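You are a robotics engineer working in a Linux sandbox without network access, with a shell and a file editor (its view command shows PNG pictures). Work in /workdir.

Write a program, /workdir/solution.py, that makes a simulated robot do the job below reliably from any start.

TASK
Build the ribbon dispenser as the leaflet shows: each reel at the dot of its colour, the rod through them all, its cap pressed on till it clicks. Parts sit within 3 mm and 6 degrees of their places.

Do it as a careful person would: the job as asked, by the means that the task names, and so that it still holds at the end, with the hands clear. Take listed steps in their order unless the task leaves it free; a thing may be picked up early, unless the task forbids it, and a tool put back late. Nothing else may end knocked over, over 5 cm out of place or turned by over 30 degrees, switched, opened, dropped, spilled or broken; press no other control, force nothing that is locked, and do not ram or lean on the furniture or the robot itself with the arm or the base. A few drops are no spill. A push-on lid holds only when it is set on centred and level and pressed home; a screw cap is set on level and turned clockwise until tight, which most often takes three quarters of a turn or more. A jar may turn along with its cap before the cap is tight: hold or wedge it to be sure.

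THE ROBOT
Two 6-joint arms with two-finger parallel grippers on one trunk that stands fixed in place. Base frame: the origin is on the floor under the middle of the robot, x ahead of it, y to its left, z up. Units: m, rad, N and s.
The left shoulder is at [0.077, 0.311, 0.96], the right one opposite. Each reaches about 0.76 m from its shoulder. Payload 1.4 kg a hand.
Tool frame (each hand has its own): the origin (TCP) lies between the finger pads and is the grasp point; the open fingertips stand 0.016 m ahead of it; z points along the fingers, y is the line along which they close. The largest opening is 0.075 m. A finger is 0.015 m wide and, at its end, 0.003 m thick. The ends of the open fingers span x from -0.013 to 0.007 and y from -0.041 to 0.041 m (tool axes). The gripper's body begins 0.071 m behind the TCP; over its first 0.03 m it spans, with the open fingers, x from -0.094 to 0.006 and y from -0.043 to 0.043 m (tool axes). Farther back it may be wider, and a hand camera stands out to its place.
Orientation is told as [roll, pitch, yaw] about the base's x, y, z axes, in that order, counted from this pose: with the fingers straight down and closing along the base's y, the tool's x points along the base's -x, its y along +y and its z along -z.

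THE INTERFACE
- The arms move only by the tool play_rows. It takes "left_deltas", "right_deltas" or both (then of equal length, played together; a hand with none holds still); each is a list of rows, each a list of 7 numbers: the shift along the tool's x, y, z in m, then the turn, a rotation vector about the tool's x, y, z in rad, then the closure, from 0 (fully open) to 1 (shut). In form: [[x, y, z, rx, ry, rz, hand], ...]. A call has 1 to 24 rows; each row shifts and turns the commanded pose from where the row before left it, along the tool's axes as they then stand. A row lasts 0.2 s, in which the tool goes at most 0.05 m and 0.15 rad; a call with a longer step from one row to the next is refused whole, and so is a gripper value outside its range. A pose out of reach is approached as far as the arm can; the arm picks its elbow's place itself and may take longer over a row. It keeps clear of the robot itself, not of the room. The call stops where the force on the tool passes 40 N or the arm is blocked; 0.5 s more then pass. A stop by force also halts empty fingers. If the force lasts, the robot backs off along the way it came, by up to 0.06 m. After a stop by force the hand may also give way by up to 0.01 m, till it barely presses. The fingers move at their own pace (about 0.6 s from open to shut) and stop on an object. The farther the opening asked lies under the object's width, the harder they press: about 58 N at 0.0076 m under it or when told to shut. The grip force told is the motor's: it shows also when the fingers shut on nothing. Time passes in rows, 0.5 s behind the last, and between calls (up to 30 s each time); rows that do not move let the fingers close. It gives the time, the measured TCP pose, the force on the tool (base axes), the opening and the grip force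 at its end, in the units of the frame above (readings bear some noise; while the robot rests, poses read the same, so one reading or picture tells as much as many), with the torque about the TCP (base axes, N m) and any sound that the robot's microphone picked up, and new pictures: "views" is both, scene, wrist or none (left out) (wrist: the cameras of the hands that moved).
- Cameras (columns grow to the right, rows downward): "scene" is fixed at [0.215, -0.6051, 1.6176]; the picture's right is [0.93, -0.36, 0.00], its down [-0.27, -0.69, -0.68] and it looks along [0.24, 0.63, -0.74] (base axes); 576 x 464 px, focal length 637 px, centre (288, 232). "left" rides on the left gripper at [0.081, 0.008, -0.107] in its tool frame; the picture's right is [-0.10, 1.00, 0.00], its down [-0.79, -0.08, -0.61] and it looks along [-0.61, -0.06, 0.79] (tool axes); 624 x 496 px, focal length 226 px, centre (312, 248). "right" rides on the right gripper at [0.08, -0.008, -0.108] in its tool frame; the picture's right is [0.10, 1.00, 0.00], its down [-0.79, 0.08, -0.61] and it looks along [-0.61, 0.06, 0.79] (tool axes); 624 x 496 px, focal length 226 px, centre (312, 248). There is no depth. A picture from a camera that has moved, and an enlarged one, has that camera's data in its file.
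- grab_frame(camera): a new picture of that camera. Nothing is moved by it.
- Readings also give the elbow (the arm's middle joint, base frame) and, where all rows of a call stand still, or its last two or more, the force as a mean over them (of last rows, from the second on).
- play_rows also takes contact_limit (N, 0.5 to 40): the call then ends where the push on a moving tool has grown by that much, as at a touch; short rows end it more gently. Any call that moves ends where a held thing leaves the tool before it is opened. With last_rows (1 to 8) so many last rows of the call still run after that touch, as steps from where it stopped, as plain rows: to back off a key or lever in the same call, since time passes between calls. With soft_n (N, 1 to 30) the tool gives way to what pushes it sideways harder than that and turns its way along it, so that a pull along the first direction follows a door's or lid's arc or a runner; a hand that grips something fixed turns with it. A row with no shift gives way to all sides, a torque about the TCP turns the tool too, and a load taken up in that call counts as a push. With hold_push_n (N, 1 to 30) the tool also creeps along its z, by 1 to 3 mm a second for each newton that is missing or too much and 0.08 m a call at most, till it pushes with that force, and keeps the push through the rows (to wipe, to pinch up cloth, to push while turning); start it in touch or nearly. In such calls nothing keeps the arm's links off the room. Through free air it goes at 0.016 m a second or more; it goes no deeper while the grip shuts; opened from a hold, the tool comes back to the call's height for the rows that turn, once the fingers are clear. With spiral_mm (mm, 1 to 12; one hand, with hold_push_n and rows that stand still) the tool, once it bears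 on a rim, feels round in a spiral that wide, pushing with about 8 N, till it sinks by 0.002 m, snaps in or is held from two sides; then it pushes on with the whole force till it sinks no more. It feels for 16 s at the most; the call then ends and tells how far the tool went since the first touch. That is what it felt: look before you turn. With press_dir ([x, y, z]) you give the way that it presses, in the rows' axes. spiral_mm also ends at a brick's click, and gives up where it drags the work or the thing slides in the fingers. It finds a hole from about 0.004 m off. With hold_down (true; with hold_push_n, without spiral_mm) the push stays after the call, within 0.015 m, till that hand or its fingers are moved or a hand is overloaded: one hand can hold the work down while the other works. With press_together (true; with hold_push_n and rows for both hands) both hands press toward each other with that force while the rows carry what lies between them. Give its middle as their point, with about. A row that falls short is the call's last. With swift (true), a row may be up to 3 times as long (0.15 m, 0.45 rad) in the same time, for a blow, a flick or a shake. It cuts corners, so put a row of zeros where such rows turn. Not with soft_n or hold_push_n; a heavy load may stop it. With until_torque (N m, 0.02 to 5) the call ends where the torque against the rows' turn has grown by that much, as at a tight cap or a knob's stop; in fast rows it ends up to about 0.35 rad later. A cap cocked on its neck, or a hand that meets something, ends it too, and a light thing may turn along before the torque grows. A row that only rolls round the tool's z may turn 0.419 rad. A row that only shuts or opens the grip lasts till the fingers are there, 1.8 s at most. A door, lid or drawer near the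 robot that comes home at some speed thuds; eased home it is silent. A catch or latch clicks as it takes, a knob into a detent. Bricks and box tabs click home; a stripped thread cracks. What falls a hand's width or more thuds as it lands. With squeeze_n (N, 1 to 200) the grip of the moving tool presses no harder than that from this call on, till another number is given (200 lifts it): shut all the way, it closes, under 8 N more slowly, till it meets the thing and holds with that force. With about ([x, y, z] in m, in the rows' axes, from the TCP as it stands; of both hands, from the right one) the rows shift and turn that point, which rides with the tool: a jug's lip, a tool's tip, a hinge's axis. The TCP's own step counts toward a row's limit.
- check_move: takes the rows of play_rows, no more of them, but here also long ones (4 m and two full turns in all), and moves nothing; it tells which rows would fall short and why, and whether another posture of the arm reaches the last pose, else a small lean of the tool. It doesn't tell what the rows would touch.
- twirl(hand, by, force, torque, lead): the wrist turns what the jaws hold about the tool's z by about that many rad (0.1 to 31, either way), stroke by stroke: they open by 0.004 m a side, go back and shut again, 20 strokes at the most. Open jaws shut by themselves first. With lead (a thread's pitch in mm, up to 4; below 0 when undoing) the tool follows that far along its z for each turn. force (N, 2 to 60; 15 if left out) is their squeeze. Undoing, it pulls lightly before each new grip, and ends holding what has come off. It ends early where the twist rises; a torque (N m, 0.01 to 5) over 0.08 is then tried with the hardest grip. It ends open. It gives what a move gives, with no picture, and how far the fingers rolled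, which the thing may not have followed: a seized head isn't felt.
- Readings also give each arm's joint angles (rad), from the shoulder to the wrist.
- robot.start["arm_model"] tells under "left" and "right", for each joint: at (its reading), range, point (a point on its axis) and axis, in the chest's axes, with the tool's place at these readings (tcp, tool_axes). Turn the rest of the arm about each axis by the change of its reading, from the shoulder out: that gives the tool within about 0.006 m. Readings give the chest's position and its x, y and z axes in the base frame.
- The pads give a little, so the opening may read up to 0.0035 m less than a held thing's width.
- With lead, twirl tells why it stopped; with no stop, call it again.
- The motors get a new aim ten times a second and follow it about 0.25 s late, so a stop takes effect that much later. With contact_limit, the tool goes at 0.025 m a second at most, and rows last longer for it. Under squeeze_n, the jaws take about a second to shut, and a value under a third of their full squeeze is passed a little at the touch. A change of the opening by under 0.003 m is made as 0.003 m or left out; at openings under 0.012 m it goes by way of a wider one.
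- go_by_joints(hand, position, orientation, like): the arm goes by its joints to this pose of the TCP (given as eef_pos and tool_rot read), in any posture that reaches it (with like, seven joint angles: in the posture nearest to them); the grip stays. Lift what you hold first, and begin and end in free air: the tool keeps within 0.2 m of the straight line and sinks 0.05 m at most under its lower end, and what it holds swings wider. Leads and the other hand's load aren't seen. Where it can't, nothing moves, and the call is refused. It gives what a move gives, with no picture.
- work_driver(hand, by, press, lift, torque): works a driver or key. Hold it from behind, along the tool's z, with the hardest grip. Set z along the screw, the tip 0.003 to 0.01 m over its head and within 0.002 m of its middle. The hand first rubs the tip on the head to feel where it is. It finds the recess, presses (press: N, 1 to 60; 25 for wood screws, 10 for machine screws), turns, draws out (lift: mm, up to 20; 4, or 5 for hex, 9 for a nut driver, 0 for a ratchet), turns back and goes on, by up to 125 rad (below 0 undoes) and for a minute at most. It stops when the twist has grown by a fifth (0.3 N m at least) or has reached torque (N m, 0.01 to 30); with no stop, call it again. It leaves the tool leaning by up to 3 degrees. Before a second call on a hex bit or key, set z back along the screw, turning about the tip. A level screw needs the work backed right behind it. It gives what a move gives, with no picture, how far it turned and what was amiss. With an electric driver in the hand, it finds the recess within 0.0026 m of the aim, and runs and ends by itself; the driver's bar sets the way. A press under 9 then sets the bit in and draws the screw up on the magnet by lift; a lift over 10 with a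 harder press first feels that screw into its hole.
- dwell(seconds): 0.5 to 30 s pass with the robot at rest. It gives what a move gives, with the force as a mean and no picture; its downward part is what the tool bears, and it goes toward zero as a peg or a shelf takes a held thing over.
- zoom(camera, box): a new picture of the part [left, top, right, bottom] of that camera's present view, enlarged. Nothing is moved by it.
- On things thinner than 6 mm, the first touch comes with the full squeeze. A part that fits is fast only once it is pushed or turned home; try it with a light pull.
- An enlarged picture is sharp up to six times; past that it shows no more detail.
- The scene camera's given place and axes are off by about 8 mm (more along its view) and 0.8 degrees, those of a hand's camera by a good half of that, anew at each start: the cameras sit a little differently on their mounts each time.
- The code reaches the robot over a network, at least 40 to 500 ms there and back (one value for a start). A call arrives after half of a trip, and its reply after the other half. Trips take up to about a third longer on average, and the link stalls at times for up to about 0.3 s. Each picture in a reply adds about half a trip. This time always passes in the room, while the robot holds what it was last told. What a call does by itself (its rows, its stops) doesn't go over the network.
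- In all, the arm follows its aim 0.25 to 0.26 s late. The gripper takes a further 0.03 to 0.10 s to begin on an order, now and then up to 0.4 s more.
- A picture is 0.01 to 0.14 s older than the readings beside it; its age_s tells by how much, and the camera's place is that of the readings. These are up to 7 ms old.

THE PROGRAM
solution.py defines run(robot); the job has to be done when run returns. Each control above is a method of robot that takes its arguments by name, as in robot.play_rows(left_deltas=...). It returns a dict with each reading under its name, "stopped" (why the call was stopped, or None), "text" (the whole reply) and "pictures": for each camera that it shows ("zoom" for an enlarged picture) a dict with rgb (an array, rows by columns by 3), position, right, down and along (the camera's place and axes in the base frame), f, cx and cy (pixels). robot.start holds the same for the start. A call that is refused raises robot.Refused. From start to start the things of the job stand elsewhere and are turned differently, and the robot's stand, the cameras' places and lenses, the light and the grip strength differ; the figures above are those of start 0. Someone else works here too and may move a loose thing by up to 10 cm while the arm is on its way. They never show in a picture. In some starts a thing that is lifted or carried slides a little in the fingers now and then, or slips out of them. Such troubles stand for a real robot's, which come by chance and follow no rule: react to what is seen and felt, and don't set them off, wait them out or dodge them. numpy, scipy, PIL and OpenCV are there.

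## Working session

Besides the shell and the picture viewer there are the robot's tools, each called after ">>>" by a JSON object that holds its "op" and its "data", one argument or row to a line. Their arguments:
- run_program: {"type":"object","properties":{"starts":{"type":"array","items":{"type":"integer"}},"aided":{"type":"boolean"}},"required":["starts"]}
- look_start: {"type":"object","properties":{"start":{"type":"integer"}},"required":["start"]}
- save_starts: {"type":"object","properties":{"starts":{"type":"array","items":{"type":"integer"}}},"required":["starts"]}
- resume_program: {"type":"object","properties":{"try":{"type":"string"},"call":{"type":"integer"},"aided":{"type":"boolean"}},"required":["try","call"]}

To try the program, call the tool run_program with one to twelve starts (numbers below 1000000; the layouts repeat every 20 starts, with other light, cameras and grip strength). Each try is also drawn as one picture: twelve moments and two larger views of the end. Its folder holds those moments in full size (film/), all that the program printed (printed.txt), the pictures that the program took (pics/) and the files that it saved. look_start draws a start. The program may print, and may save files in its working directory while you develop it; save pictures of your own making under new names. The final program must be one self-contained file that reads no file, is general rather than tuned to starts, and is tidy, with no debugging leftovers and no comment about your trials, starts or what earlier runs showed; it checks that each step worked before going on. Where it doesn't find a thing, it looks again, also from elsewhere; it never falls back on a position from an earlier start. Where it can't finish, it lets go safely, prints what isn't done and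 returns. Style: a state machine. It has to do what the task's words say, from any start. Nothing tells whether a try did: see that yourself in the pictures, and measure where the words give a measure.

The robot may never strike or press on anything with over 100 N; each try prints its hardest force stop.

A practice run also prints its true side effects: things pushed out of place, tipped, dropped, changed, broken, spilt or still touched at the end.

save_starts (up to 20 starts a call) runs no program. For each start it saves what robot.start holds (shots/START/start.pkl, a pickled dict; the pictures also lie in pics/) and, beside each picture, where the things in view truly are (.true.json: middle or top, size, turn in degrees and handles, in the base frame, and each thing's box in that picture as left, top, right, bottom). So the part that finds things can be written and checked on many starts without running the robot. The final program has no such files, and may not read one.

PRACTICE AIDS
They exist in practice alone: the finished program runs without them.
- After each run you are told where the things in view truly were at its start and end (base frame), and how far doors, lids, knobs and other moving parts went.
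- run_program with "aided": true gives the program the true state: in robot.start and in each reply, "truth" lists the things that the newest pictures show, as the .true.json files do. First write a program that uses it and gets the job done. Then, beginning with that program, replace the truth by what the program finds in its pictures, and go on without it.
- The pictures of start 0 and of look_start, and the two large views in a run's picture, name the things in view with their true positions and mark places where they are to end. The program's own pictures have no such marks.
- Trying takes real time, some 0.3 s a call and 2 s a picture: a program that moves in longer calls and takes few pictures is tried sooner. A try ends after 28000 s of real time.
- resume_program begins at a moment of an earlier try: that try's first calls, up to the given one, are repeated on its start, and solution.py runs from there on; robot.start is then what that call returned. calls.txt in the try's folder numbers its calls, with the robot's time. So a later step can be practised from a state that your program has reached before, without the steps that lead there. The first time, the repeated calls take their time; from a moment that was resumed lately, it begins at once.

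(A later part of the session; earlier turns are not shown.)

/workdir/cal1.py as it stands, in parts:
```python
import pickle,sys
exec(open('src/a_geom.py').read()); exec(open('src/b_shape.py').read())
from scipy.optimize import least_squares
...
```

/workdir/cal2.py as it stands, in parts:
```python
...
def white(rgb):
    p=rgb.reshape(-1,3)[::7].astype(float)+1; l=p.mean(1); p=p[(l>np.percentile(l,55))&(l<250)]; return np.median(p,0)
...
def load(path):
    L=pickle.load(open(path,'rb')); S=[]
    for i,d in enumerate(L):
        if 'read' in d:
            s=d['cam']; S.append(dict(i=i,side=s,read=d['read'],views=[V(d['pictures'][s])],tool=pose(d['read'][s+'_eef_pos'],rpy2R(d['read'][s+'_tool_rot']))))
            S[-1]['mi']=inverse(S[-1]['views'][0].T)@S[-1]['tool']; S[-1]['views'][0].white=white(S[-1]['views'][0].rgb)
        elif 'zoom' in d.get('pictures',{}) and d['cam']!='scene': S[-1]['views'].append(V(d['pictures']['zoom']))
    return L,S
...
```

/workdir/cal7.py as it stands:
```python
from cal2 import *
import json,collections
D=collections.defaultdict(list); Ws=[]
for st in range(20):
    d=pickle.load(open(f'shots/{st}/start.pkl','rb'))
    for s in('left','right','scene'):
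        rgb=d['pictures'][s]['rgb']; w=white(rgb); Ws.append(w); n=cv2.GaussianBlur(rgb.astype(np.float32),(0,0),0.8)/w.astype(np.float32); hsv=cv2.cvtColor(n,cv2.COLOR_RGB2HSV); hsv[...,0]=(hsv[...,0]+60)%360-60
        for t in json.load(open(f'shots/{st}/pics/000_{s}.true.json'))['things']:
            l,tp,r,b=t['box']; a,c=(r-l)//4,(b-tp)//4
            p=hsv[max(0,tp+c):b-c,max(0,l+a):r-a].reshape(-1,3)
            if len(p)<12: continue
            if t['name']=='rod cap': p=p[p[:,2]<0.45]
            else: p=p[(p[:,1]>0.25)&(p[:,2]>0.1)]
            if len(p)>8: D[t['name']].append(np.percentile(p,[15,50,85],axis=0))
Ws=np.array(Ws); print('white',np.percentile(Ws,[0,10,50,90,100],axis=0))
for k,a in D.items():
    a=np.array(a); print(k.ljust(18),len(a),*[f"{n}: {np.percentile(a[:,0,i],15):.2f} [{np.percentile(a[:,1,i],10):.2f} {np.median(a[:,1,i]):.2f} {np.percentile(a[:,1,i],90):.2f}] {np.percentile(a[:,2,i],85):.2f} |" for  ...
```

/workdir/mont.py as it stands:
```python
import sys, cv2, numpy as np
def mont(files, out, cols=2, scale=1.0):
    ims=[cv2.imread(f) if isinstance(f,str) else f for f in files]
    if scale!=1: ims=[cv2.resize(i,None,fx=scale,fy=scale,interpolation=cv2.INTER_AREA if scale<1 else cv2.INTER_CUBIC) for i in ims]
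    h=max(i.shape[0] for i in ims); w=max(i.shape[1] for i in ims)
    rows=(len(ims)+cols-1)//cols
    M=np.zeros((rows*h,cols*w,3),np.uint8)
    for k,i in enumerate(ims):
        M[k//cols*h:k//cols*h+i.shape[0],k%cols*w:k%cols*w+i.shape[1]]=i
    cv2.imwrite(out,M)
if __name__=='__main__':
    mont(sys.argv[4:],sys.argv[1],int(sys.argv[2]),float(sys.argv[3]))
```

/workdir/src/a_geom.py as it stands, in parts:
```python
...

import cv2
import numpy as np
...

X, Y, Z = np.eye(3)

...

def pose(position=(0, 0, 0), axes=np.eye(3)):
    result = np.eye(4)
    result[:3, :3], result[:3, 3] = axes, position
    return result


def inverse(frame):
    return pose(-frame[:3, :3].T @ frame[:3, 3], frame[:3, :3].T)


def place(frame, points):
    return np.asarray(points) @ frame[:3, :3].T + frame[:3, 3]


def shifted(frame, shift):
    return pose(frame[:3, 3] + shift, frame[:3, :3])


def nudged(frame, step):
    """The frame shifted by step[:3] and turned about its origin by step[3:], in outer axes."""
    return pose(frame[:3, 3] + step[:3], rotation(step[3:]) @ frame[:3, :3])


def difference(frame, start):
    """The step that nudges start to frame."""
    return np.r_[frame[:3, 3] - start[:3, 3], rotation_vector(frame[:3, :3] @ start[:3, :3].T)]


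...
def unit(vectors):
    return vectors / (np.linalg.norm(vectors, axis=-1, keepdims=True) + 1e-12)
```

```bash
cd /workdir; sed -i "s/^            l,tp,r,b=t\['box'\]/            if 'box' not in t: continue\n            l,tp,r,b=t['box']/" cal7.py; python3 cal7.py
```

```text
white [[181.  171.  154. ]
 [192.9 185.  171.9]
 [210.5 203.  189. ]
 [230.2 218.1 208. ]
 [246.  235.  224. ]]
dispenser cradle   60 H: 19.49 [21.38 22.37 23.01] 28.90 | S: 0.39 [0.53 0.60 0.64] 0.74 | V: 0.24 [0.36 0.42 0.49] 0.63 |
end board          108 H: 21.48 [22.63 23.60 24.83] 27.26 | S: 0.43 [0.50 0.64 0.73] 0.76 | V: 0.24 [0.28 0.36 0.47] 0.53 |
divider            293 H: 30.78 [31.47 32.79 35.69] 38.16 | S: 0.40 [0.48 0.57 0.62] 0.66 | V: 0.45 [0.57 0.70 0.85] 0.94 |
red satin reel     54 H: 0.49 [1.05 2.37 5.95] 6.68 | S: 0.54 [0.59 0.64 0.70] 0.79 | V: 0.31 [0.52 0.78 0.90] 0.97 |
yellow satin reel  48 H: 37.93 [40.61 48.23 53.07] 54.09 | S: 0.49 [0.53 0.60 0.63] 0.68 | V: 0.43 [0.66 0.91 1.03] 1.09 |
green satin reel   44 H: 86.99 [88.92 97.31 103.01] 107.30 | S: 0.34 [0.39 0.43 0.49] 0.57 | V: 0.26 [0.36 0.58 0.79] 0.87 |
purple satin reel  49 H: -52.50 [-43.74 278.64 282.23] 290.93 | S: 0.26 [0.30 0.38 0.52] 0.52 | V: 0.23 [0.47 0.61 0.78] 0.85 |
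reel rod           58 H: 34.39 [37.74 40.02 41.64] 46.03 | S: 0.33 [0.47 0.57 0.67] 0.77 | V: 0.49 [0.62 0.70 0.76] 0.85 |
rod cap            48 H: -2.97 [18.93 25.98 32.40] 46.66 | S: 0.03 [0.08 0.15 0.24] 0.44 | V: 0.07 [0.13 0.19 0.23] 0.34 |
blue satin reel    53 H: 216.36 [217.38 219.31 220.09] 221.42 | S: 0.34 [0.36 0.46 0.62] 0.68 | V: 0.23 [0.49 0.70 0.89] 0.95 |
orange satin reel  52 H: 23.62 [24.65 26.82 31.48] 32.46 | S: 0.56 [0.60 0.64 0.71] 0.78 | V: 0.39 [0.69 0.91 1.05] 1.09 |
```

```bash
cd /workdir; cat > src/b_shape.py <<'E'

# ---------------------------------------------------------------- shapes

class Shape:
    """Convex solids, which hide what lies behind them, and points along the edges."""

    def __init__(self, colour):
        self.colour = colour
        self.solids, self.corners = [], []
        self.points, self.tangents = np.zeros((0, 3)), np.zeros((0, 3))
        self.sides = np.zeros((0, 2, 3))
        self.kinds = np.zeros(0, int)

    def edge(self, start, end, sides, spacing=0.003, kind=SHARP):
        """An edge between two faces, given by their normals."""
        start, end = np.asarray(start, float), np.asarray(end, float)
        count = max(1, round(np.linalg.norm(end - start) / spacing))
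        share = (np.arange(count)[:, None] + 0.5) / count
        self.points = np.r_[self.points, start + share * (end - start)]
        self.tangents = np.r_[self.tangents, [unit(end - start)] * count]
        self.sides = np.r_[self.sides, [sides] * count]
        self.kinds = np.r_[self.kinds, [kind] * count]

    def circle(self, centre, normal, radius, count=16):
        """The rim of a dot or a hole on a face."""
        first = unit(np.cross(normal, X if abs(normal[0]) < 0.9 else Y))
        second = np.cross(normal, first)
        for angle in np.arange(count) * 2 * np.pi / count:
            spoke = first * np.cos(angle) + second * np.sin(angle)
            point, along = centre + radius * spoke, np.cross(normal, spoke) * 1e-4
            self.edge(point - along, point + along, (normal, normal))

    def hull(self, corners):
        corners = np.asarray(corners, float)
        self.solids.append(np.unique(ConvexHull(corners).equations.round(7), axis=0))
        self.corners.append(corners)

    def box(self, *spans):
        self.hull(list(itertools.product(*spans)))

    def prism(self, outline, low, high, spacing=0.003, kind=SHARP, solid=True, taper=1.0):
        """A convex outline in (x, z), given anticlockwise, drawn out along y.

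        The end at low is scaled by taper."""
        ring = np.array([(x, 0, z) for x, z in outline])
        lower, upper = ring * taper + low * Y, ring + high * Y
        normals = unit(np.cross(upper - lower, np.roll(ring, -1, 0) - ring))
        if solid:
            self.hull(np.r_[lower, upper])
        for k in range(len(ring)):
            self.edge(lower[k - 1], lower[k], (normals[k - 1], -Y), spacing, kind)
            self.edge(upper[k - 1], upper[k], (normals[k - 1], Y), spacing, kind)
            smooth = normals[k - 1] @ normals[k] > 0.8
            self.edge(lower[k], upper[k], (normals[k - 1], normals[k]), spacing,
                      ROUND if smooth else kind)


def round_outline(radius, count=24):
    angles = np.arange(count) * 2 * np.pi / count
    return radius * np.c_[np.cos(angles), np.sin(angles)]


def hidden(points, eye, bodies):
    """Which points lie behind one of the bodies, each a (shape, pose), as seen from the eye."""
    result = np.zeros(len(points), bool)
    ends = points + unit(eye - points) * 0.0012
    for shape, frame in bodies:
        back = inverse(frame)
        start = place(back, eye)
        rays = place(back, ends) - start
        for planes in shape.solids:
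            height = planes[:, :3] @ start + planes[:, 3] + 0.00005
            rate = rays @ planes[:, :3].T
            reach = -height / np.where(np.abs(rate) < 1e-12, 1e-12, rate)
            enter = np.where(rate <= -1e-12, reach, 0).max(1)
            leave = np.where(rate > -1e-12, reach, 1).min(1)
            result |= np.maximum(enter, 0) < np.minimum(leave, 1)
    return result

E
sed -i 's/^import cv2$/import itertools\n\nimport cv2/; s/^X, Y, Z = np.eye(3)$/X, Y, Z = np.eye(3)\n\n# Kinds of edge: plain; seen only on the outline; too fine and repetitive for a wide search.\nSHARP, ROUND, FINE = range(3)/' src/a_geom.py
cat > src/c_parts.py <<'E'

# ---------------------------------------------------------------- the parts of the kit
# Every part has its y axis along the rod and its origin on the rod's line, except the cradle,
# whose origin is under its middle. In the cradle, y points to the red end and -x to the dots.

TABLE = 0.74
REEL_COLOURS = ("red", "orange", "yellow", "green", "blue", "purple")
CRADLE_HALF_LENGTH, CRADLE_HALF_WIDTH = 0.1215, 0.042
WALL_TOP, FLOOR_TOP = 0.028, 0.012
PITCH = 0.0344
BOARD_SLOT = 0.1047
HOLE_HEIGHT = 0.027
BOARD_HEIGHT, BOARD_THICKNESS = 0.066, 0.009
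DIVIDER_HEIGHT, DIVIDER_THICKNESS = 0.054, 0.006
REEL_RADIUS, REEL_WIDTH = 0.0245, 0.024
ROD_HALF_LENGTH, ROD_RADIUS, ROD_REST_HEIGHT = 0.127, 0.004, 0.016
HEAD_LENGTH, HEAD_RADIUS = 0.018, 0.010
CAP_LENGTH, CAP_RADIUS = 0.020, 0.009


def bay(index):
    return (2.5 - index) * PITCH


def cradle_shape():
    shape = Shape("brown")
    length, width, top = CRADLE_HALF_LENGTH, CRADLE_HALF_WIDTH - 0.0001, WALL_TOP - 0.0004
    inner_length, inner_width = length - 0.0117, 0.0295
    shape.prism([(-width, 0.0003), (width, 0.0003), (width, top), (-width, top)],
                -length, length, 0.004, solid=False)
    shape.box((-width, width), (-length, length), (0, FLOOR_TOP))
    for side in (-1, 1):
        shape.box((side * inner_width, side * width), (-length, length), (0, top))
        shape.box((-width, width), (side * inner_length, side * length), (0, top))
        shape.edge((side * inner_width, -inner_length, top), (side * inner_width, inner_length, top),
                   (Z, -side * X), 0.006, FINE)
        shape.edge((-inner_width, side * inner_length, top), (inner_width, side * inner_length, top),
                   (Z, -side * Y), 0.004, FINE)
    block = [(0.0066, FLOOR_TOP), (0.031, FLOOR_TOP - 0.001), (0.031, top + 0.0003), (0.0224, top + 0.0003)]
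    for y in map(bay, range(6)):
        shape.circle(np.array([-0.036, y, WALL_TOP + 0.0004]), Z, 0.005)
        shape.circle(np.array([-0.0425, y, 0.015]), -X, 0.008)
        for outline in (block, [(-x, z) for x, z in block[::-1]]):
            shape.prism(outline, y - 0.0138, y + 0.0138, 0.006, FINE)
    return shape


def plate_shape(colour, height, thickness, hole, corner=0.013):
    shape = Shape(colour)
    half, bottom, top = 0.029, -HOLE_HEIGHT, height - HOLE_HEIGHT
    right = [(half - 0.0012, bottom), (half, bottom + 0.0012)]
    right += [(half - corner + corner * np.cos(a), top - corner + corner * np.sin(a))
              for a in np.linspace(0, np.pi / 2, 5)]
    shape.prism(right + [(-x, z) for x, z in right[::-1]], -thickness / 2, thickness / 2)
    for side in (-1, 1):
        shape.circle(side * Y * thickness / 2, side * Y, hole, 10)
    return shape


def reel_shape(colour):
    shape = Shape(colour)
    half = REEL_WIDTH / 2
    for side in (-1, 1):
        shape.prism(round_outline(REEL_RADIUS, 32), *sorted((side * half, side * (half - 0.0012))))
        shape.circle(side * Y * half, side * Y, 0.008)
    shape.prism(round_outline(REEL_RADIUS - 0.002, 32), -half + 0.0012, half - 0.0012, kind=ROUND)
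    return shape


def rod_shape():
    """The head is at +y."""
    shape = Shape("brass")
    neck, cone = ROD_HALF_LENGTH - HEAD_LENGTH, -ROD_HALF_LENGTH + 0.006
    shape.prism(round_outline(ROD_RADIUS, 16), cone, neck, 0.004, ROUND)
    shape.prism(round_outline(ROD_RADIUS, 16), -ROD_HALF_LENGTH, cone, 0.0015, ROUND, taper=0.35)
    shape.prism(round_outline(HEAD_RADIUS, 20), neck, ROD_HALF_LENGTH, 0.002, ROUND)
    return shape


def cap_shape():
    """The opening is at +y."""
    shape = Shape("black")
    shape.prism(round_outline(CAP_RADIUS, 20), -CAP_LENGTH / 2 + 0.002, CAP_LENGTH / 2, 0.002, ROUND)
    shape.prism(round_outline(CAP_RADIUS, 20), -CAP_LENGTH / 2, -CAP_LENGTH / 2 + 0.002, 0.002, ROUND,
                taper=0.78)
    return shape


def gripper_shape(opening, margin=0.002):
    """The fingers and the gripper's body in the tool frame, as a blind for the cameras."""
    shape = Shape("black")
    for side in (-1, 1):
        sections = [(0.016 + margin, -0.008, 0.003), (-0.008, -0.022, 0.007),
                    (-0.035, -0.048, 0.019), (-0.066, -0.094, 0.030)]
        for pair in zip(sections, sections[1:]):
            shape.hull([(x, side * (opening / 2 + y), z) for z, far, thick in pair
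                        for x in (far - margin, 0.007 + margin) for y in (-margin / 2, thick + margin)])
    shape.box((-0.094, 0.010), (-0.055, 0.055), (-0.062, -0.14))
    return shape


def finger_outline(opening, g=dict(near=0.005, tip=0.0025, kz=-0.008, kink=0.007, base=0.022,
                                   f0=-0.005, f1=-0.013, f2=-0.04)):
    """The edges of the open fingers as their own camera sees them."""
    shape = Shape("black")
    for side in (-1, 1):
        line = [(g['f2'], 0, -0.03), (g['f1'], 0, 0.004), (g['f0'], 0, 0.016), (g['near'], 0, 0.016),
                (g['near'], g['tip'], 0.016), (0.006, g['kink'], g['kz']), (0.006, g['base'], -0.04)]
        line = [(x, side * (opening / 2 + y), z) for x, y, z in line]
        for start, end in zip(line, line[1:]):
            shape.edge(start, end, (X, X), 0.0015)
    return shape

E
cat > src/d_vision.py <<'E'

# ---------------------------------------------------------------- pictures

# Hue in degrees, saturation and brightness, each as (low, high), with the table taken as white.
COLOURS = {
    "brown": ((12, 29), (0.30, 1.0), (0.0, 0.68)),
    "tan": ((28, 42), (0.30, 0.85), (0.33, 1.3)),
    "brass": ((32, 52), (0.35, 1.0), (0.15, 1.3)),
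    "red": ((-15, 11), (0.35, 1.0), (0.2, 1.5)),
    "orange": ((18, 33), (0.42, 1.0), (0.5, 1.5)),
    "yellow": ((42, 64), (0.35, 1.0), (0.3, 1.5)),
    "green": ((75, 135), (0.25, 1.0), (0.15, 1.5)),
    "blue": ((200, 240), (0.25, 1.0), (0.15, 1.5)),
    "purple": ((255, 310), (0.20, 1.0), (0.15, 1.5)),
    "black": ((-60, 360), (0.0, 0.45), (0.0, 0.33)),
}
HAND_FOCAL = 226.0
DIRECTIONS = 12


def white_point(rgb):
    pixels = rgb.reshape(-1, 3)[::7].astype(np.float32) + 1
    light = pixels.mean(1)
    return np.median(pixels[light >= np.percentile(light, 60)], 0)


def picture_frame(picture):
    left, _, right = np.linalg.svd(np.c_[picture["right"], picture["down"], picture["along"]])
    return pose(picture["position"], left @ right)


class View:
    """A picture with the best known pose of its camera. Blinds ride with the camera."""

    def __init__(self, picture, frame, white=None, blinds=()):
        self.rgb = picture["rgb"]
        self.frame, self.blinds = frame, blinds
        self.focal = picture["f"]
        self.centre = np.array([picture["cx"], picture["cy"]]) - 0.5
        self.size = np.array(self.rgb.shape[1::-1])
        self.scale = max(1.0, self.focal / HAND_FOCAL) ** 0.6
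        self.white = white_point(self.rgb) if white is None else white
        self.image = cv2.GaussianBlur(self.rgb.astype(np.float32), (0, 0), 0.7) / self.white
        self.colour_maps = {}

    def project(self, points):
        local = place(inverse(self.frame), points)
        return self.centre + self.focal * local[..., :2] / np.maximum(local[..., 2:], 1e-3)

    def rays(self, pixels):
        local = np.c_[(pixels - self.centre) / self.focal, np.ones(len(pixels))]
        return local @ self.frame[:3, :3].T

    def inside(self, pixels, margin=4):
        return ((pixels > margin) & (pixels < self.size - 1 - margin)).all(-1)

    def sees(self, points, bodies=()):
        blinds = [(shape, self.frame @ frame) for shape, frame in self.blinds]
        result = self.inside(self.project(points))
        result[result] = ~hidden(points[result], self.frame[:3, 3], [*bodies, *blinds])
        return result

    def read(self, layer, pixels, *index):
        """The values of a map at the nearest pixels."""
        spots = np.clip(np.rint(pixels), 0, self.size - 1).astype(int)
        return layer[(*index, spots[..., 1], spots[..., 0])]

    def colour(self, name):
        """How well each pixel has this colour, from 0 to 1."""
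        if name not in self.colour_maps:
            hsv = cv2.cvtColor(cv2.GaussianBlur(self.image, (0, 0), 0.6) + 0.01, cv2.COLOR_RGB2HSV)
            hsv[..., 0] = (hsv[..., 0] + 30) % 360 - 30
            result = 1.0
            for k, ((low, high), soft) in enumerate(zip(COLOURS[name], (5.0, 0.12, 0.12))):
                outside = np.maximum(low - hsv[..., k], hsv[..., k] - high)
                result = result * np.clip(1 - outside / soft, 0, 1)
            self.colour_maps[name] = result
        return self.colour_maps[name]

    @functools.cached_property
    def edges(self):
        """For each direction, how clear an edge crosses it near each pixel, from 0 to 1."""
        image = np.sqrt(cv2.GaussianBlur(self.image, (0, 0), 0.6 * self.scale))
        across, down = (cv2.Sobel(image, -1, *order) * self.scale / 8 for order in ((1, 0), (0, 1)))
        layers = []
        for angle in np.arange(DIRECTIONS) * np.pi / DIRECTIONS:
            normal = np.linalg.norm(across * np.cos(angle) + down * np.sin(angle), axis=2)
            along = np.linalg.norm(down * np.cos(angle) - across * np.sin(angle), axis=2)
            strength = np.maximum(normal - along, 0).astype(np.float32)
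            layers.append(cv2.GaussianBlur(strength / (strength + 0.03), (0, 0), 0.7 * self.scale))
        return np.array(layers)

    def edge_strength(self, pixels, normals):
        turn = np.arctan2(normals[..., 1], normals[..., 0]) / np.pi * DIRECTIONS
        return self.read(self.edges, pixels, np.rint(turn).astype(int) % DIRECTIONS)

    def nearest_edges(self, pixels, normals, radius):
        """How far along each normal the picture has an edge, and how strong it is."""
        steps = np.arange(-radius - 1.5, radius + 1.51, 0.5)
        profile = 0
        for aside in (-self.scale, 0, self.scale):
            spots = (pixels + aside * normals[:, ::-1] * (1, -1))[:, None] + normals[:, None] * steps[:, None]
            profile = profile + cv2.remap(self.image, spots.astype(np.float32), None, cv2.INTER_CUBIC,
                                          borderMode=cv2.BORDER_REPLICATE) / 3
        slope = np.linalg.norm(profile[:, 2:] - profile[:, :-2], axis=2)
        before, middle, after, steps = slope[:, :-2], slope[:, 1:-1], slope[:, 2:], steps[2:-2]
        merit = np.minimum(middle, 0.2) * np.exp(-(steps / radius) ** 2)
        merit *= (middle >= before) & (middle > after)
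        best = np.arange(len(pixels)), merit.argmax(1)
        bend = np.minimum(before[best] - 2 * middle[best] + after[best], -1e-6)
        offsets = steps[best[1]] + np.clip(0.25 * (before[best] - after[best]) / bend, -0.5, 0.5)
        return offsets, middle[best] * (merit[best] > 0)


# ---------------------------------------------------------------- fitting shapes to pictures

def facing(shape, frame, points, view):
    """Which edge points face the camera, and which of these lie on the outline."""
    towards = unit(view.frame[:3, 3] - points) @ frame[:3, :3]
    front = (shape.sides * towards[..., None, :]).sum(-1)
    outline = (front[..., 0] > 0) != (front[..., 1] > 0)
    return np.where(shape.kinds == ROUND, outline, front.max(-1) > 0.02), outline


def edge_normals(shape, frame, points, view):
    """The pixels of the edge points, and the edges' outward normals in the picture."""
    pixels = view.project(points)
    along = unit(view.project(points + shape.tangents @ frame[:3, :3].T * 1e-4) - pixels)
    normals = along[..., ::-1] * (1, -1)
    outward = view.project(points + shape.sides.sum(1) @ frame[:3, :3].T * 1e-4) - pixels
    return pixels, normals * np.where((normals * outward).sum(-1, keepdims=True) < 0, -1, 1)


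def visible_edges(shape, frame, view, others, fine=True):
    """Points, pixels, normals and outline flags of the edges that the view should show."""
    points = place(frame, shape.points)
    shown, outline = facing(shape, frame, points, view)
    shown &= fine | (shape.kinds != FINE)
    shown[shown] = view.sees(points[shown], [(shape, frame), *others])
    pixels, normals = edge_normals(shape, frame, points, view)
    return points[shown], pixels[shown], normals[shown], (outline & (shape.kinds != FINE))[shown]


def pixel_rates(view, frame, points, normals):
    """How the pixels move along their normals when the frame is nudged."""
    local = place(inverse(view.frame), points)
    slope = np.c_[normals, -(normals * local[:, :2]).sum(1) / local[:, 2]] * view.focal / local[:, 2:]
    slope = slope @ view.frame[:3, :3].T
    return np.c_[slope, np.cross(points - frame[:3, 3], slope)]


def stiffness(frame, spread):
    """The weight of a guess with this spread of shifts and turns along its own axes."""
    axes = np.kron(np.eye(2), frame[:3, :3])
    return axes @ np.diag(np.asarray(spread, float) ** -2) @ axes.T


Sighting = collections.namedtuple("Sighting", "frame score count weight")


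def refine(shape, frame, guess, spread, views, others, radii):
    """Pulls the shape's edges onto those of the pictures, within ever smaller radii."""
    prior = stiffness(guess, spread)
    for radius in radii:
        rows = []
        for view in views:
            points, pixels, normals, _ = visible_edges(shape, frame, view, others, radius < 2.6)
            if len(points):
                offsets, strengths = view.nearest_edges(pixels, normals, radius * view.scale)
                weights = np.clip(strengths / 0.1, 0, 1) * (strengths > 0.02) * min(0.5, 60 / len(points))
                rates = pixel_rates(view, frame, points, normals)
                rows.append(np.c_[rates / view.scale, offsets / view.scale, weights])
        if not rows:
            return Sighting(frame, 0.0, 0, prior)
        rows = np.vstack(rows)
        rates, offsets, weights = rows[:, :6], rows[:, 6], rows[:, 7]
        step, drift = np.zeros(6), difference(frame, guess)
        for _ in range(5):
            trust = weights / (1 + ((offsets - rates @ step) / (0.3 * radius)) ** 2) / (0.3 * radius) ** 2
            weight = rates.T @ (rates * trust[:, None]) + prior
            step = np.linalg.solve(weight, rates.T @ (trust * offsets) - prior @ drift)
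        frame = nudged(frame, step)
    hits = (np.abs(offsets - rates @ step) < 0.8) & (weights > 0)
    return Sighting(frame, hits.mean() * colour_share(shape, frame, views, others), len(hits), weight)


def colour_share(shape, frame, views, others):
    """How much of the shape shows its colour, where three quarters count as all."""
    values = []
    for view in views:
        points, _, _, outline = visible_edges(shape, frame, view, others, False)
        points = points[outline] if outline.any() else points
        inner = points + unit(shape.core(place(inverse(frame), points)) @ frame[:3, :3].T) * 0.002
        values.append(view.read(view.colour(shape.colour), view.project(inner)))
    values = np.concatenate(values)
    return min(1.0, values.mean() / 0.75) if len(values) else 0.0


def likely_shifts(shape, frame, view, others, reach, count=3):
    """The poses, within reach (m) across the view, at which the outline matches best."""
    points, pixels, normals, outline = visible_edges(shape, frame, view, others, False)
    if len(points) < 8:
        return []
    every = slice(None, None, max(1, len(points) // 150))
    points, pixels, normals, outline = points[every], pixels[every], normals[every], outline[every]
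    span = reach * view.focal / np.median(place(inverse(view.frame), points)[:, 2])
    stride = max(view.scale, span / 30)
    steps = np.arange(-np.ceil(span / stride), np.ceil(span / stride) + 1) * stride
    shifts = np.stack(np.meshgrid(steps, steps), -1)
    spots = pixels + shifts[:, :, None]
    merit = view.edge_strength(spots, normals).mean(-1)
    if outline.any():
        colour, step = view.colour(shape.colour), normals[outline] * 2 * view.scale
        merit += 0.4 * view.read(colour, spots[:, :, outline] - step).mean(-1)
        merit -= 0.15 * view.read(colour, spots[:, :, outline] + 1.5 * step).mean(-1)
    merit = merit.astype(np.float32)
    peaks = np.argwhere(merit >= cv2.dilate(merit, np.ones((5, 5), np.uint8)))
    peaks = sorted(map(tuple, peaks), key=lambda peak: -merit[peak])[:count]
    return [(points, shifts[peak]) for peak in peaks if merit[peak] > 0.75 * merit.max()]


def locate(shape, guess, spread, views, others=(), reach=0.0):
    """Finds the shape near the guess. The first view is searched as far as reach (m)."""
    starts = [guess]
    for points, shift in likely_shifts(shape, guess, views[0], others, reach) if reach else []:
        rates = np.vstack([pixel_rates(views[0], guess, points, np.tile(axis, (len(points), 1)))
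                           for axis in np.eye(2)]) / np.sqrt(len(points))
        wanted = np.repeat(shift, len(points)) / np.sqrt(len(points))
        starts.append(nudged(guess, np.linalg.solve(rates.T @ rates + stiffness(guess, spread) * 4,
                                                    rates.T @ wanted)))
    tries = [refine(shape, start, guess, spread, views[:1], others, (5, 4, 3, 2.5, 2)) for start in starts]
    best = max(tries, key=lambda sighting: sighting.score * min(1.0, sighting.count / 30))
    return refine(shape, best.frame, guess, spread, views, others, (3, 2, 1.5, 1.5, 1.2))

E
python3 - <<'E'
import re
s=open('src/a_geom.py').read().replace('import itertools','import collections\nimport functools\nimport itertools'); open('src/a_geom.py','w').write(s)
s=open('src/d_vision.py').read()
s=s.replace('''        points, _, _, outline = visible_edges(shape, frame, view, others, False)
        points = points[outline] if outline.any() else points
        inner = points + unit(shape.core(place(inverse(frame), points)) @ frame[:3, :3].T) * 0.002
        values.append(view.read(view.colour(shape.colour), view.project(inner)))
    values = np.concatenate(values)
    return min(1.0, values.mean() / 0.75) if len(values) else 0.0''','''        _, pixels, normals, outline = visible_edges(shape, frame, view, others, False)
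        inner = (pixels - normals * 2 * view.scale)[outline]
        values.append(view.read(view.colour(shape.colour), inner))
    values = np.concatenate(values)
    return min(1.0, values.mean() / 0.75) if len(values) else 1.0''')
open('src/d_vision.py','w').write(s)
E
cat > dev.py <<'E'
import glob,pickle,sys,time
for f in sorted(glob.glob('/workdir/src/[a-y]_*.py')): exec(compile(open(f).read(),f,'exec'))
from mont import mont
np.set_printoptions(precision=2,suppress=True,linewidth=200)
def overlay(v,bodies,others=(),k=2,crop=None):
    im=cv2.resize(v.rgb[...,::-1],None,fx=k,fy=k,interpolation=cv2.INTER_CUBIC)
    for j,(sh,T) in enumerate(bodies):
        for p in visible_edges(sh,T,v,[b for i,b in enumerate(bodies) if i!=j]+list(others))[1]: cv2.circle(im,tuple(np.round((p+0.5)*k-0.5).astype(int)),1,[(0,255,0),(255,0,255),(255,255,0)][j%3],-1)
    return im if crop is None else im[crop[1]*k:crop[3]*k,crop[0]*k:crop[2]*k]
def rpy2R(r): return Rotation.from_euler('xyz',r).as_matrix()@np.diag([-1.,1,-1])
E
cat > cal8.py <<'E'
from dev import *
G=dict(near=0.005, tip=0.0025, kz=-0.008, kink=0.007, base=0.022,f0=-0.005, f1=-0.013, f2=-0.04)
Vs=[]
for st in range(20):
    d=pickle.load(open(f'shots/{st}/start.pkl','rb'))
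    for s in('left','right'):
        p=d['pictures'][s]; tool=pose(d[s+'_eef_pos'],rpy2R(d[s+'_tool_rot'])); Vs.append(View(p,inverse(tool)@picture_frame(p)))
from scipy.optimize import least_squares
for it in range(3):
    sh=finger_outline(0.075,G); S=[locate(sh,pose(),[.005]*3+[.004]*3,[v],reach=0.012) for v in Vs]
    D=np.array([difference(s.frame,pose()) for s in S])*1e3; sc=np.array([s.score for s in S]); print(sc.round(2)); good=sc>np.percentile(sc,25); print(D[good].mean(0),D[good].std(0))
    line=lambda g:[(g['f2'], 0, -0.03), (g['f1'], 0, 0.004), (g['f0'], 0, 0.016), (g['near'], 0, 0.016),(g['near'], g['tip'], 0.016), (0.006, g['kink'], g['kz']), (0.006, g['base'], -0.04)]
    sh_=np.linspace(0.12,0.88,7)[:,None]
    def pts(g):
        P=[];T=[]
        for sg in(-1,1):
            l=np.array([(x,sg*(0.0375+y),z) for x,y,z in line(g)])
            for a,b in zip(l,l[1:]): P.append(a+sh_*(b-a)); T.append([unit(b-a)]*7)
        return np.vstack(P),np.vstack(T)
    keys=list(G); U=[(v,s.frame) for v,s,g in zip(Vs,S,good) if g]
    for r in(4,2.5,1.5):
        P,T=pts(G); rows=[]; dP=[(pts({**G,k:G[k]+1e-6})[0]-P)/1e-6 for k in keys]
        for a,(v,F) in enumerate(U):
            Pw=place(F,P); uv=v.project(Pw); t=unit(v.project(Pw+T@F[:3,:3].T*1e-4)-uv); n=t[:,::-1]*(1,-1); off,g=v.nearest_edges(uv,n,r)
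            J=pixel_rates(v,F,Pw,n); A=np.zeros((len(P),len(keys)+3*len(U))); A[:,len(keys)+3*a:len(keys)+3*a+3]=J[:,:3]
            for j in range(len(keys)): A[:,j]=(J[:,:3]*dP[j]).sum(1)
            rows.append(np.c_[A,off,np.clip(g/0.15,0,1)])
        M=np.vstack(rows); A,b,W=M[:,:-2],M[:,-2],M[:,-1]; x=np.zeros(A.shape[1]); x0=np.r_[np.zeros(len(keys)),np.concatenate([F[:3,3] for v,F in U])]; Pr=np.r_[np.full(len(keys),1/.005**2),np.full(3*len(U),1/.003**2)]
        for _ in range(6):
            w=W/(1+((b-A@x)/(0.3*r))**2); x=np.linalg.solve(A.T@(A*w[:,None])+np.diag(Pr),A.T@(w*b)-Pr*x0)
        for j,k in enumerate(keys): G[k]+=x[j]
        U=[(v,shifted(F,x[len(keys)+3*a:len(keys)+3*a+3])) for a,(v,F) in enumerate(U)]
    print({k:round(v*1e3,1) for k,v in G.items()})
sh=finger_outline(0.075,G)
mont([overlay(v,[(sh,F)],k=3,crop=(170,185,460,320)) for v,F in U[:4]],'v/a.png',2)
E
time python3 cal8.py
```

```text
[0.77 0.67 0.67 0.68 0.74 0.68 0.61 0.65 0.69 0.8  0.64 0.69 0.69 0.68 0.64 0.66 0.68 0.73 0.69 0.6  0.64 0.62 0.62 0.62 0.6  0.58 0.72 0.65 0.63 0.68 0.66 0.68 0.72 0.82 0.61 0.64 0.65 0.75 0.69
 0.69]
[ 0.02 -0.42 -1.26  0.21  2.07 -0.09] [4.62 3.31 4.55 1.88 1.56 1.5 ]
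{'near': np.float64(6.1), 'tip': np.float64(2.7), 'kz': np.float64(-10.4), 'kink': np.float64(7.4), 'base': np.float64(19.9), 'f0': np.float64(-4.4), 'f1': np.float64(-15.3), 'f2': np.float64(-38.0)}
[0.99 0.99 1.   0.94 0.99 0.95 0.95 0.53 0.97 0.97 0.95 1.   0.97 0.99 0.95 0.99 0.97 0.95 0.98 1.   0.92 0.94 0.88 0.97 0.97 0.94 0.94 0.97 0.92 0.98 0.94 1.   0.99 1.   0.95 0.95 0.9  0.99 0.95
 0.97]
[ 0.69  0.38 -0.39  0.31  1.97 -0.19] [4.16 2.93 4.22 4.05 3.29 2.67]
{'near': np.float64(5.8), 'tip': np.float64(2.7), 'kz': np.float64(-10.9), 'kink': np.float64(7.3), 'base': np.float64(19.5), 'f0': np.float64(-4.7), 'f1': np.float64(-15.7), 'f2': np.float64(-38.0)}
[1.   0.99 1.   0.95 1.   0.95 0.95 0.55 0.98 0.97 0.98 1.   0.97 0.99 0.95 0.99 0.97 0.97 0.99 1.   0.93 0.95 0.88 0.99 0.97 0.94 0.96 0.98 0.94 0.99 0.95 1.   0.99 1.   0.98 0.97 0.91 0.99 0.97
 0.97]
[ 0.91  0.33 -0.78 -0.17  1.05 -0.06] [4.13 2.91 4.58 4.02 3.35 2.66]
{'near': np.float64(5.7), 'tip': np.float64(2.7), 'kz': np.float64(-11.1), 'kink': np.float64(7.2), 'base': np.float64(19.3), 'f0': np.float64(-4.8), 'f1': np.float64(-15.8), 'f2': np.float64(-38.2)}
real	0m11.908s
user	0m11.361s
sys	0m1.033s
```

```bash
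cd /workdir && ls -la . src v | head -120
```

```text
.:
total 136
drwxr-xr-x  8 agent agent 4096 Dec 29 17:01 .
drwxr-xr-x 22 root  root  4096 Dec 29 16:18 ..
-rw-r--r--  1 agent agent 4433 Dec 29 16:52 cal1.py
-rw-r--r--  1 agent agent 4545 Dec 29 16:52 cal2.py
-rw-r--r--  1 agent agent  874 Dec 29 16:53 cal3.py
-rw-r--r--  1 agent agent 2081 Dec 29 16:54 cal4.py
-rw-r--r--  1 agent agent  723 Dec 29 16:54 cal5.py
-rw-r--r--  1 agent agent  939 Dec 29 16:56 cal6.py
-rw-r--r--  1 agent agent 1210 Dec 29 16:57 cal7.py
-rw-r--r--  1 agent agent 2433 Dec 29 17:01 cal8.py
-rw-r--r--  1 agent agent  733 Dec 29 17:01 dev.py
-rw-r--r--  1 agent agent  996 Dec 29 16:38 e1.py
-rw-r--r--  1 agent agent  818 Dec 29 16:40 e2.py
-rw-r--r--  1 agent agent 2552 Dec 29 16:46 e3.py
-rw-r--r--  1 agent agent 1239 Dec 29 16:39 kin.py
-rw-r--r--  1 agent agent 2097 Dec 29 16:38 lib0.py
-rw-r--r--  1 agent agent  637 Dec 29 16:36 mont.py
drwxr-xr-x  2 agent agent 4096 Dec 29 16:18 pics
-rw-r--r--  1 agent agent 1249 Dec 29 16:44 plot.py
drwxr-xr-x  7 agent agent 4096 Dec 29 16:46 runs
drwxr-xr-x 22 agent agent 4096 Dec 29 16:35 shots
-rw-r--r--  1 agent agent 5888 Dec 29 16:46 solution.py
drwxr-xr-x  2 agent agent 4096 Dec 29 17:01 src
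drwxr-xr-x  3 agent agent 4096 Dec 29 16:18 start0
-rw-r--r--  1 agent agent  539 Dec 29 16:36 t0.py
-rw-r--r--  1 agent agent  544 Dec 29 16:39 t1.py
-rw-r--r--  1 agent agent  910 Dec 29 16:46 t2.py
-rw-r--r--  1 agent agent 1016 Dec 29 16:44 t3.py
-rw-r--r--  1 agent agent  424 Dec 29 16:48 t4.py
drwxr-xr-x  2 agent agent 4096 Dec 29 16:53 v

src:
total 36
drwxr-xr-x 2 agent agent  4096 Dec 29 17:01 .
drwxr-xr-x 8 agent agent  4096 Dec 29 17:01 ..
-rw-r--r-- 1 agent agent  1795 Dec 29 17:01 a_geom.py
-rw-r--r-- 1 agent agent  3590 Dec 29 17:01 b_shape.py
-rw-r--r-- 1 agent agent  5172 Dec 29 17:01 c_parts.py
-rw-r--r-- 1 agent agent 11969 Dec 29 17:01 d_vision.py

v:
total 5364
drwxr-xr-x 2 agent agent    4096 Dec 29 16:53 .
drwxr-xr-x 8 agent agent    4096 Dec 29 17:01 ..
-rw-r--r-- 1 agent agent   89127 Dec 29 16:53 S.pkl
-rw-r--r-- 1 agent agent   90444 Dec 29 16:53 S2.pkl
-rw-r--r-- 1 agent agent 1585906 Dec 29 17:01 a.png
-rw-r--r-- 1 agent agent 2001061 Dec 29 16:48 b.png
-rw-r--r-- 1 agent agent 1706864 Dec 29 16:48 c.png
```

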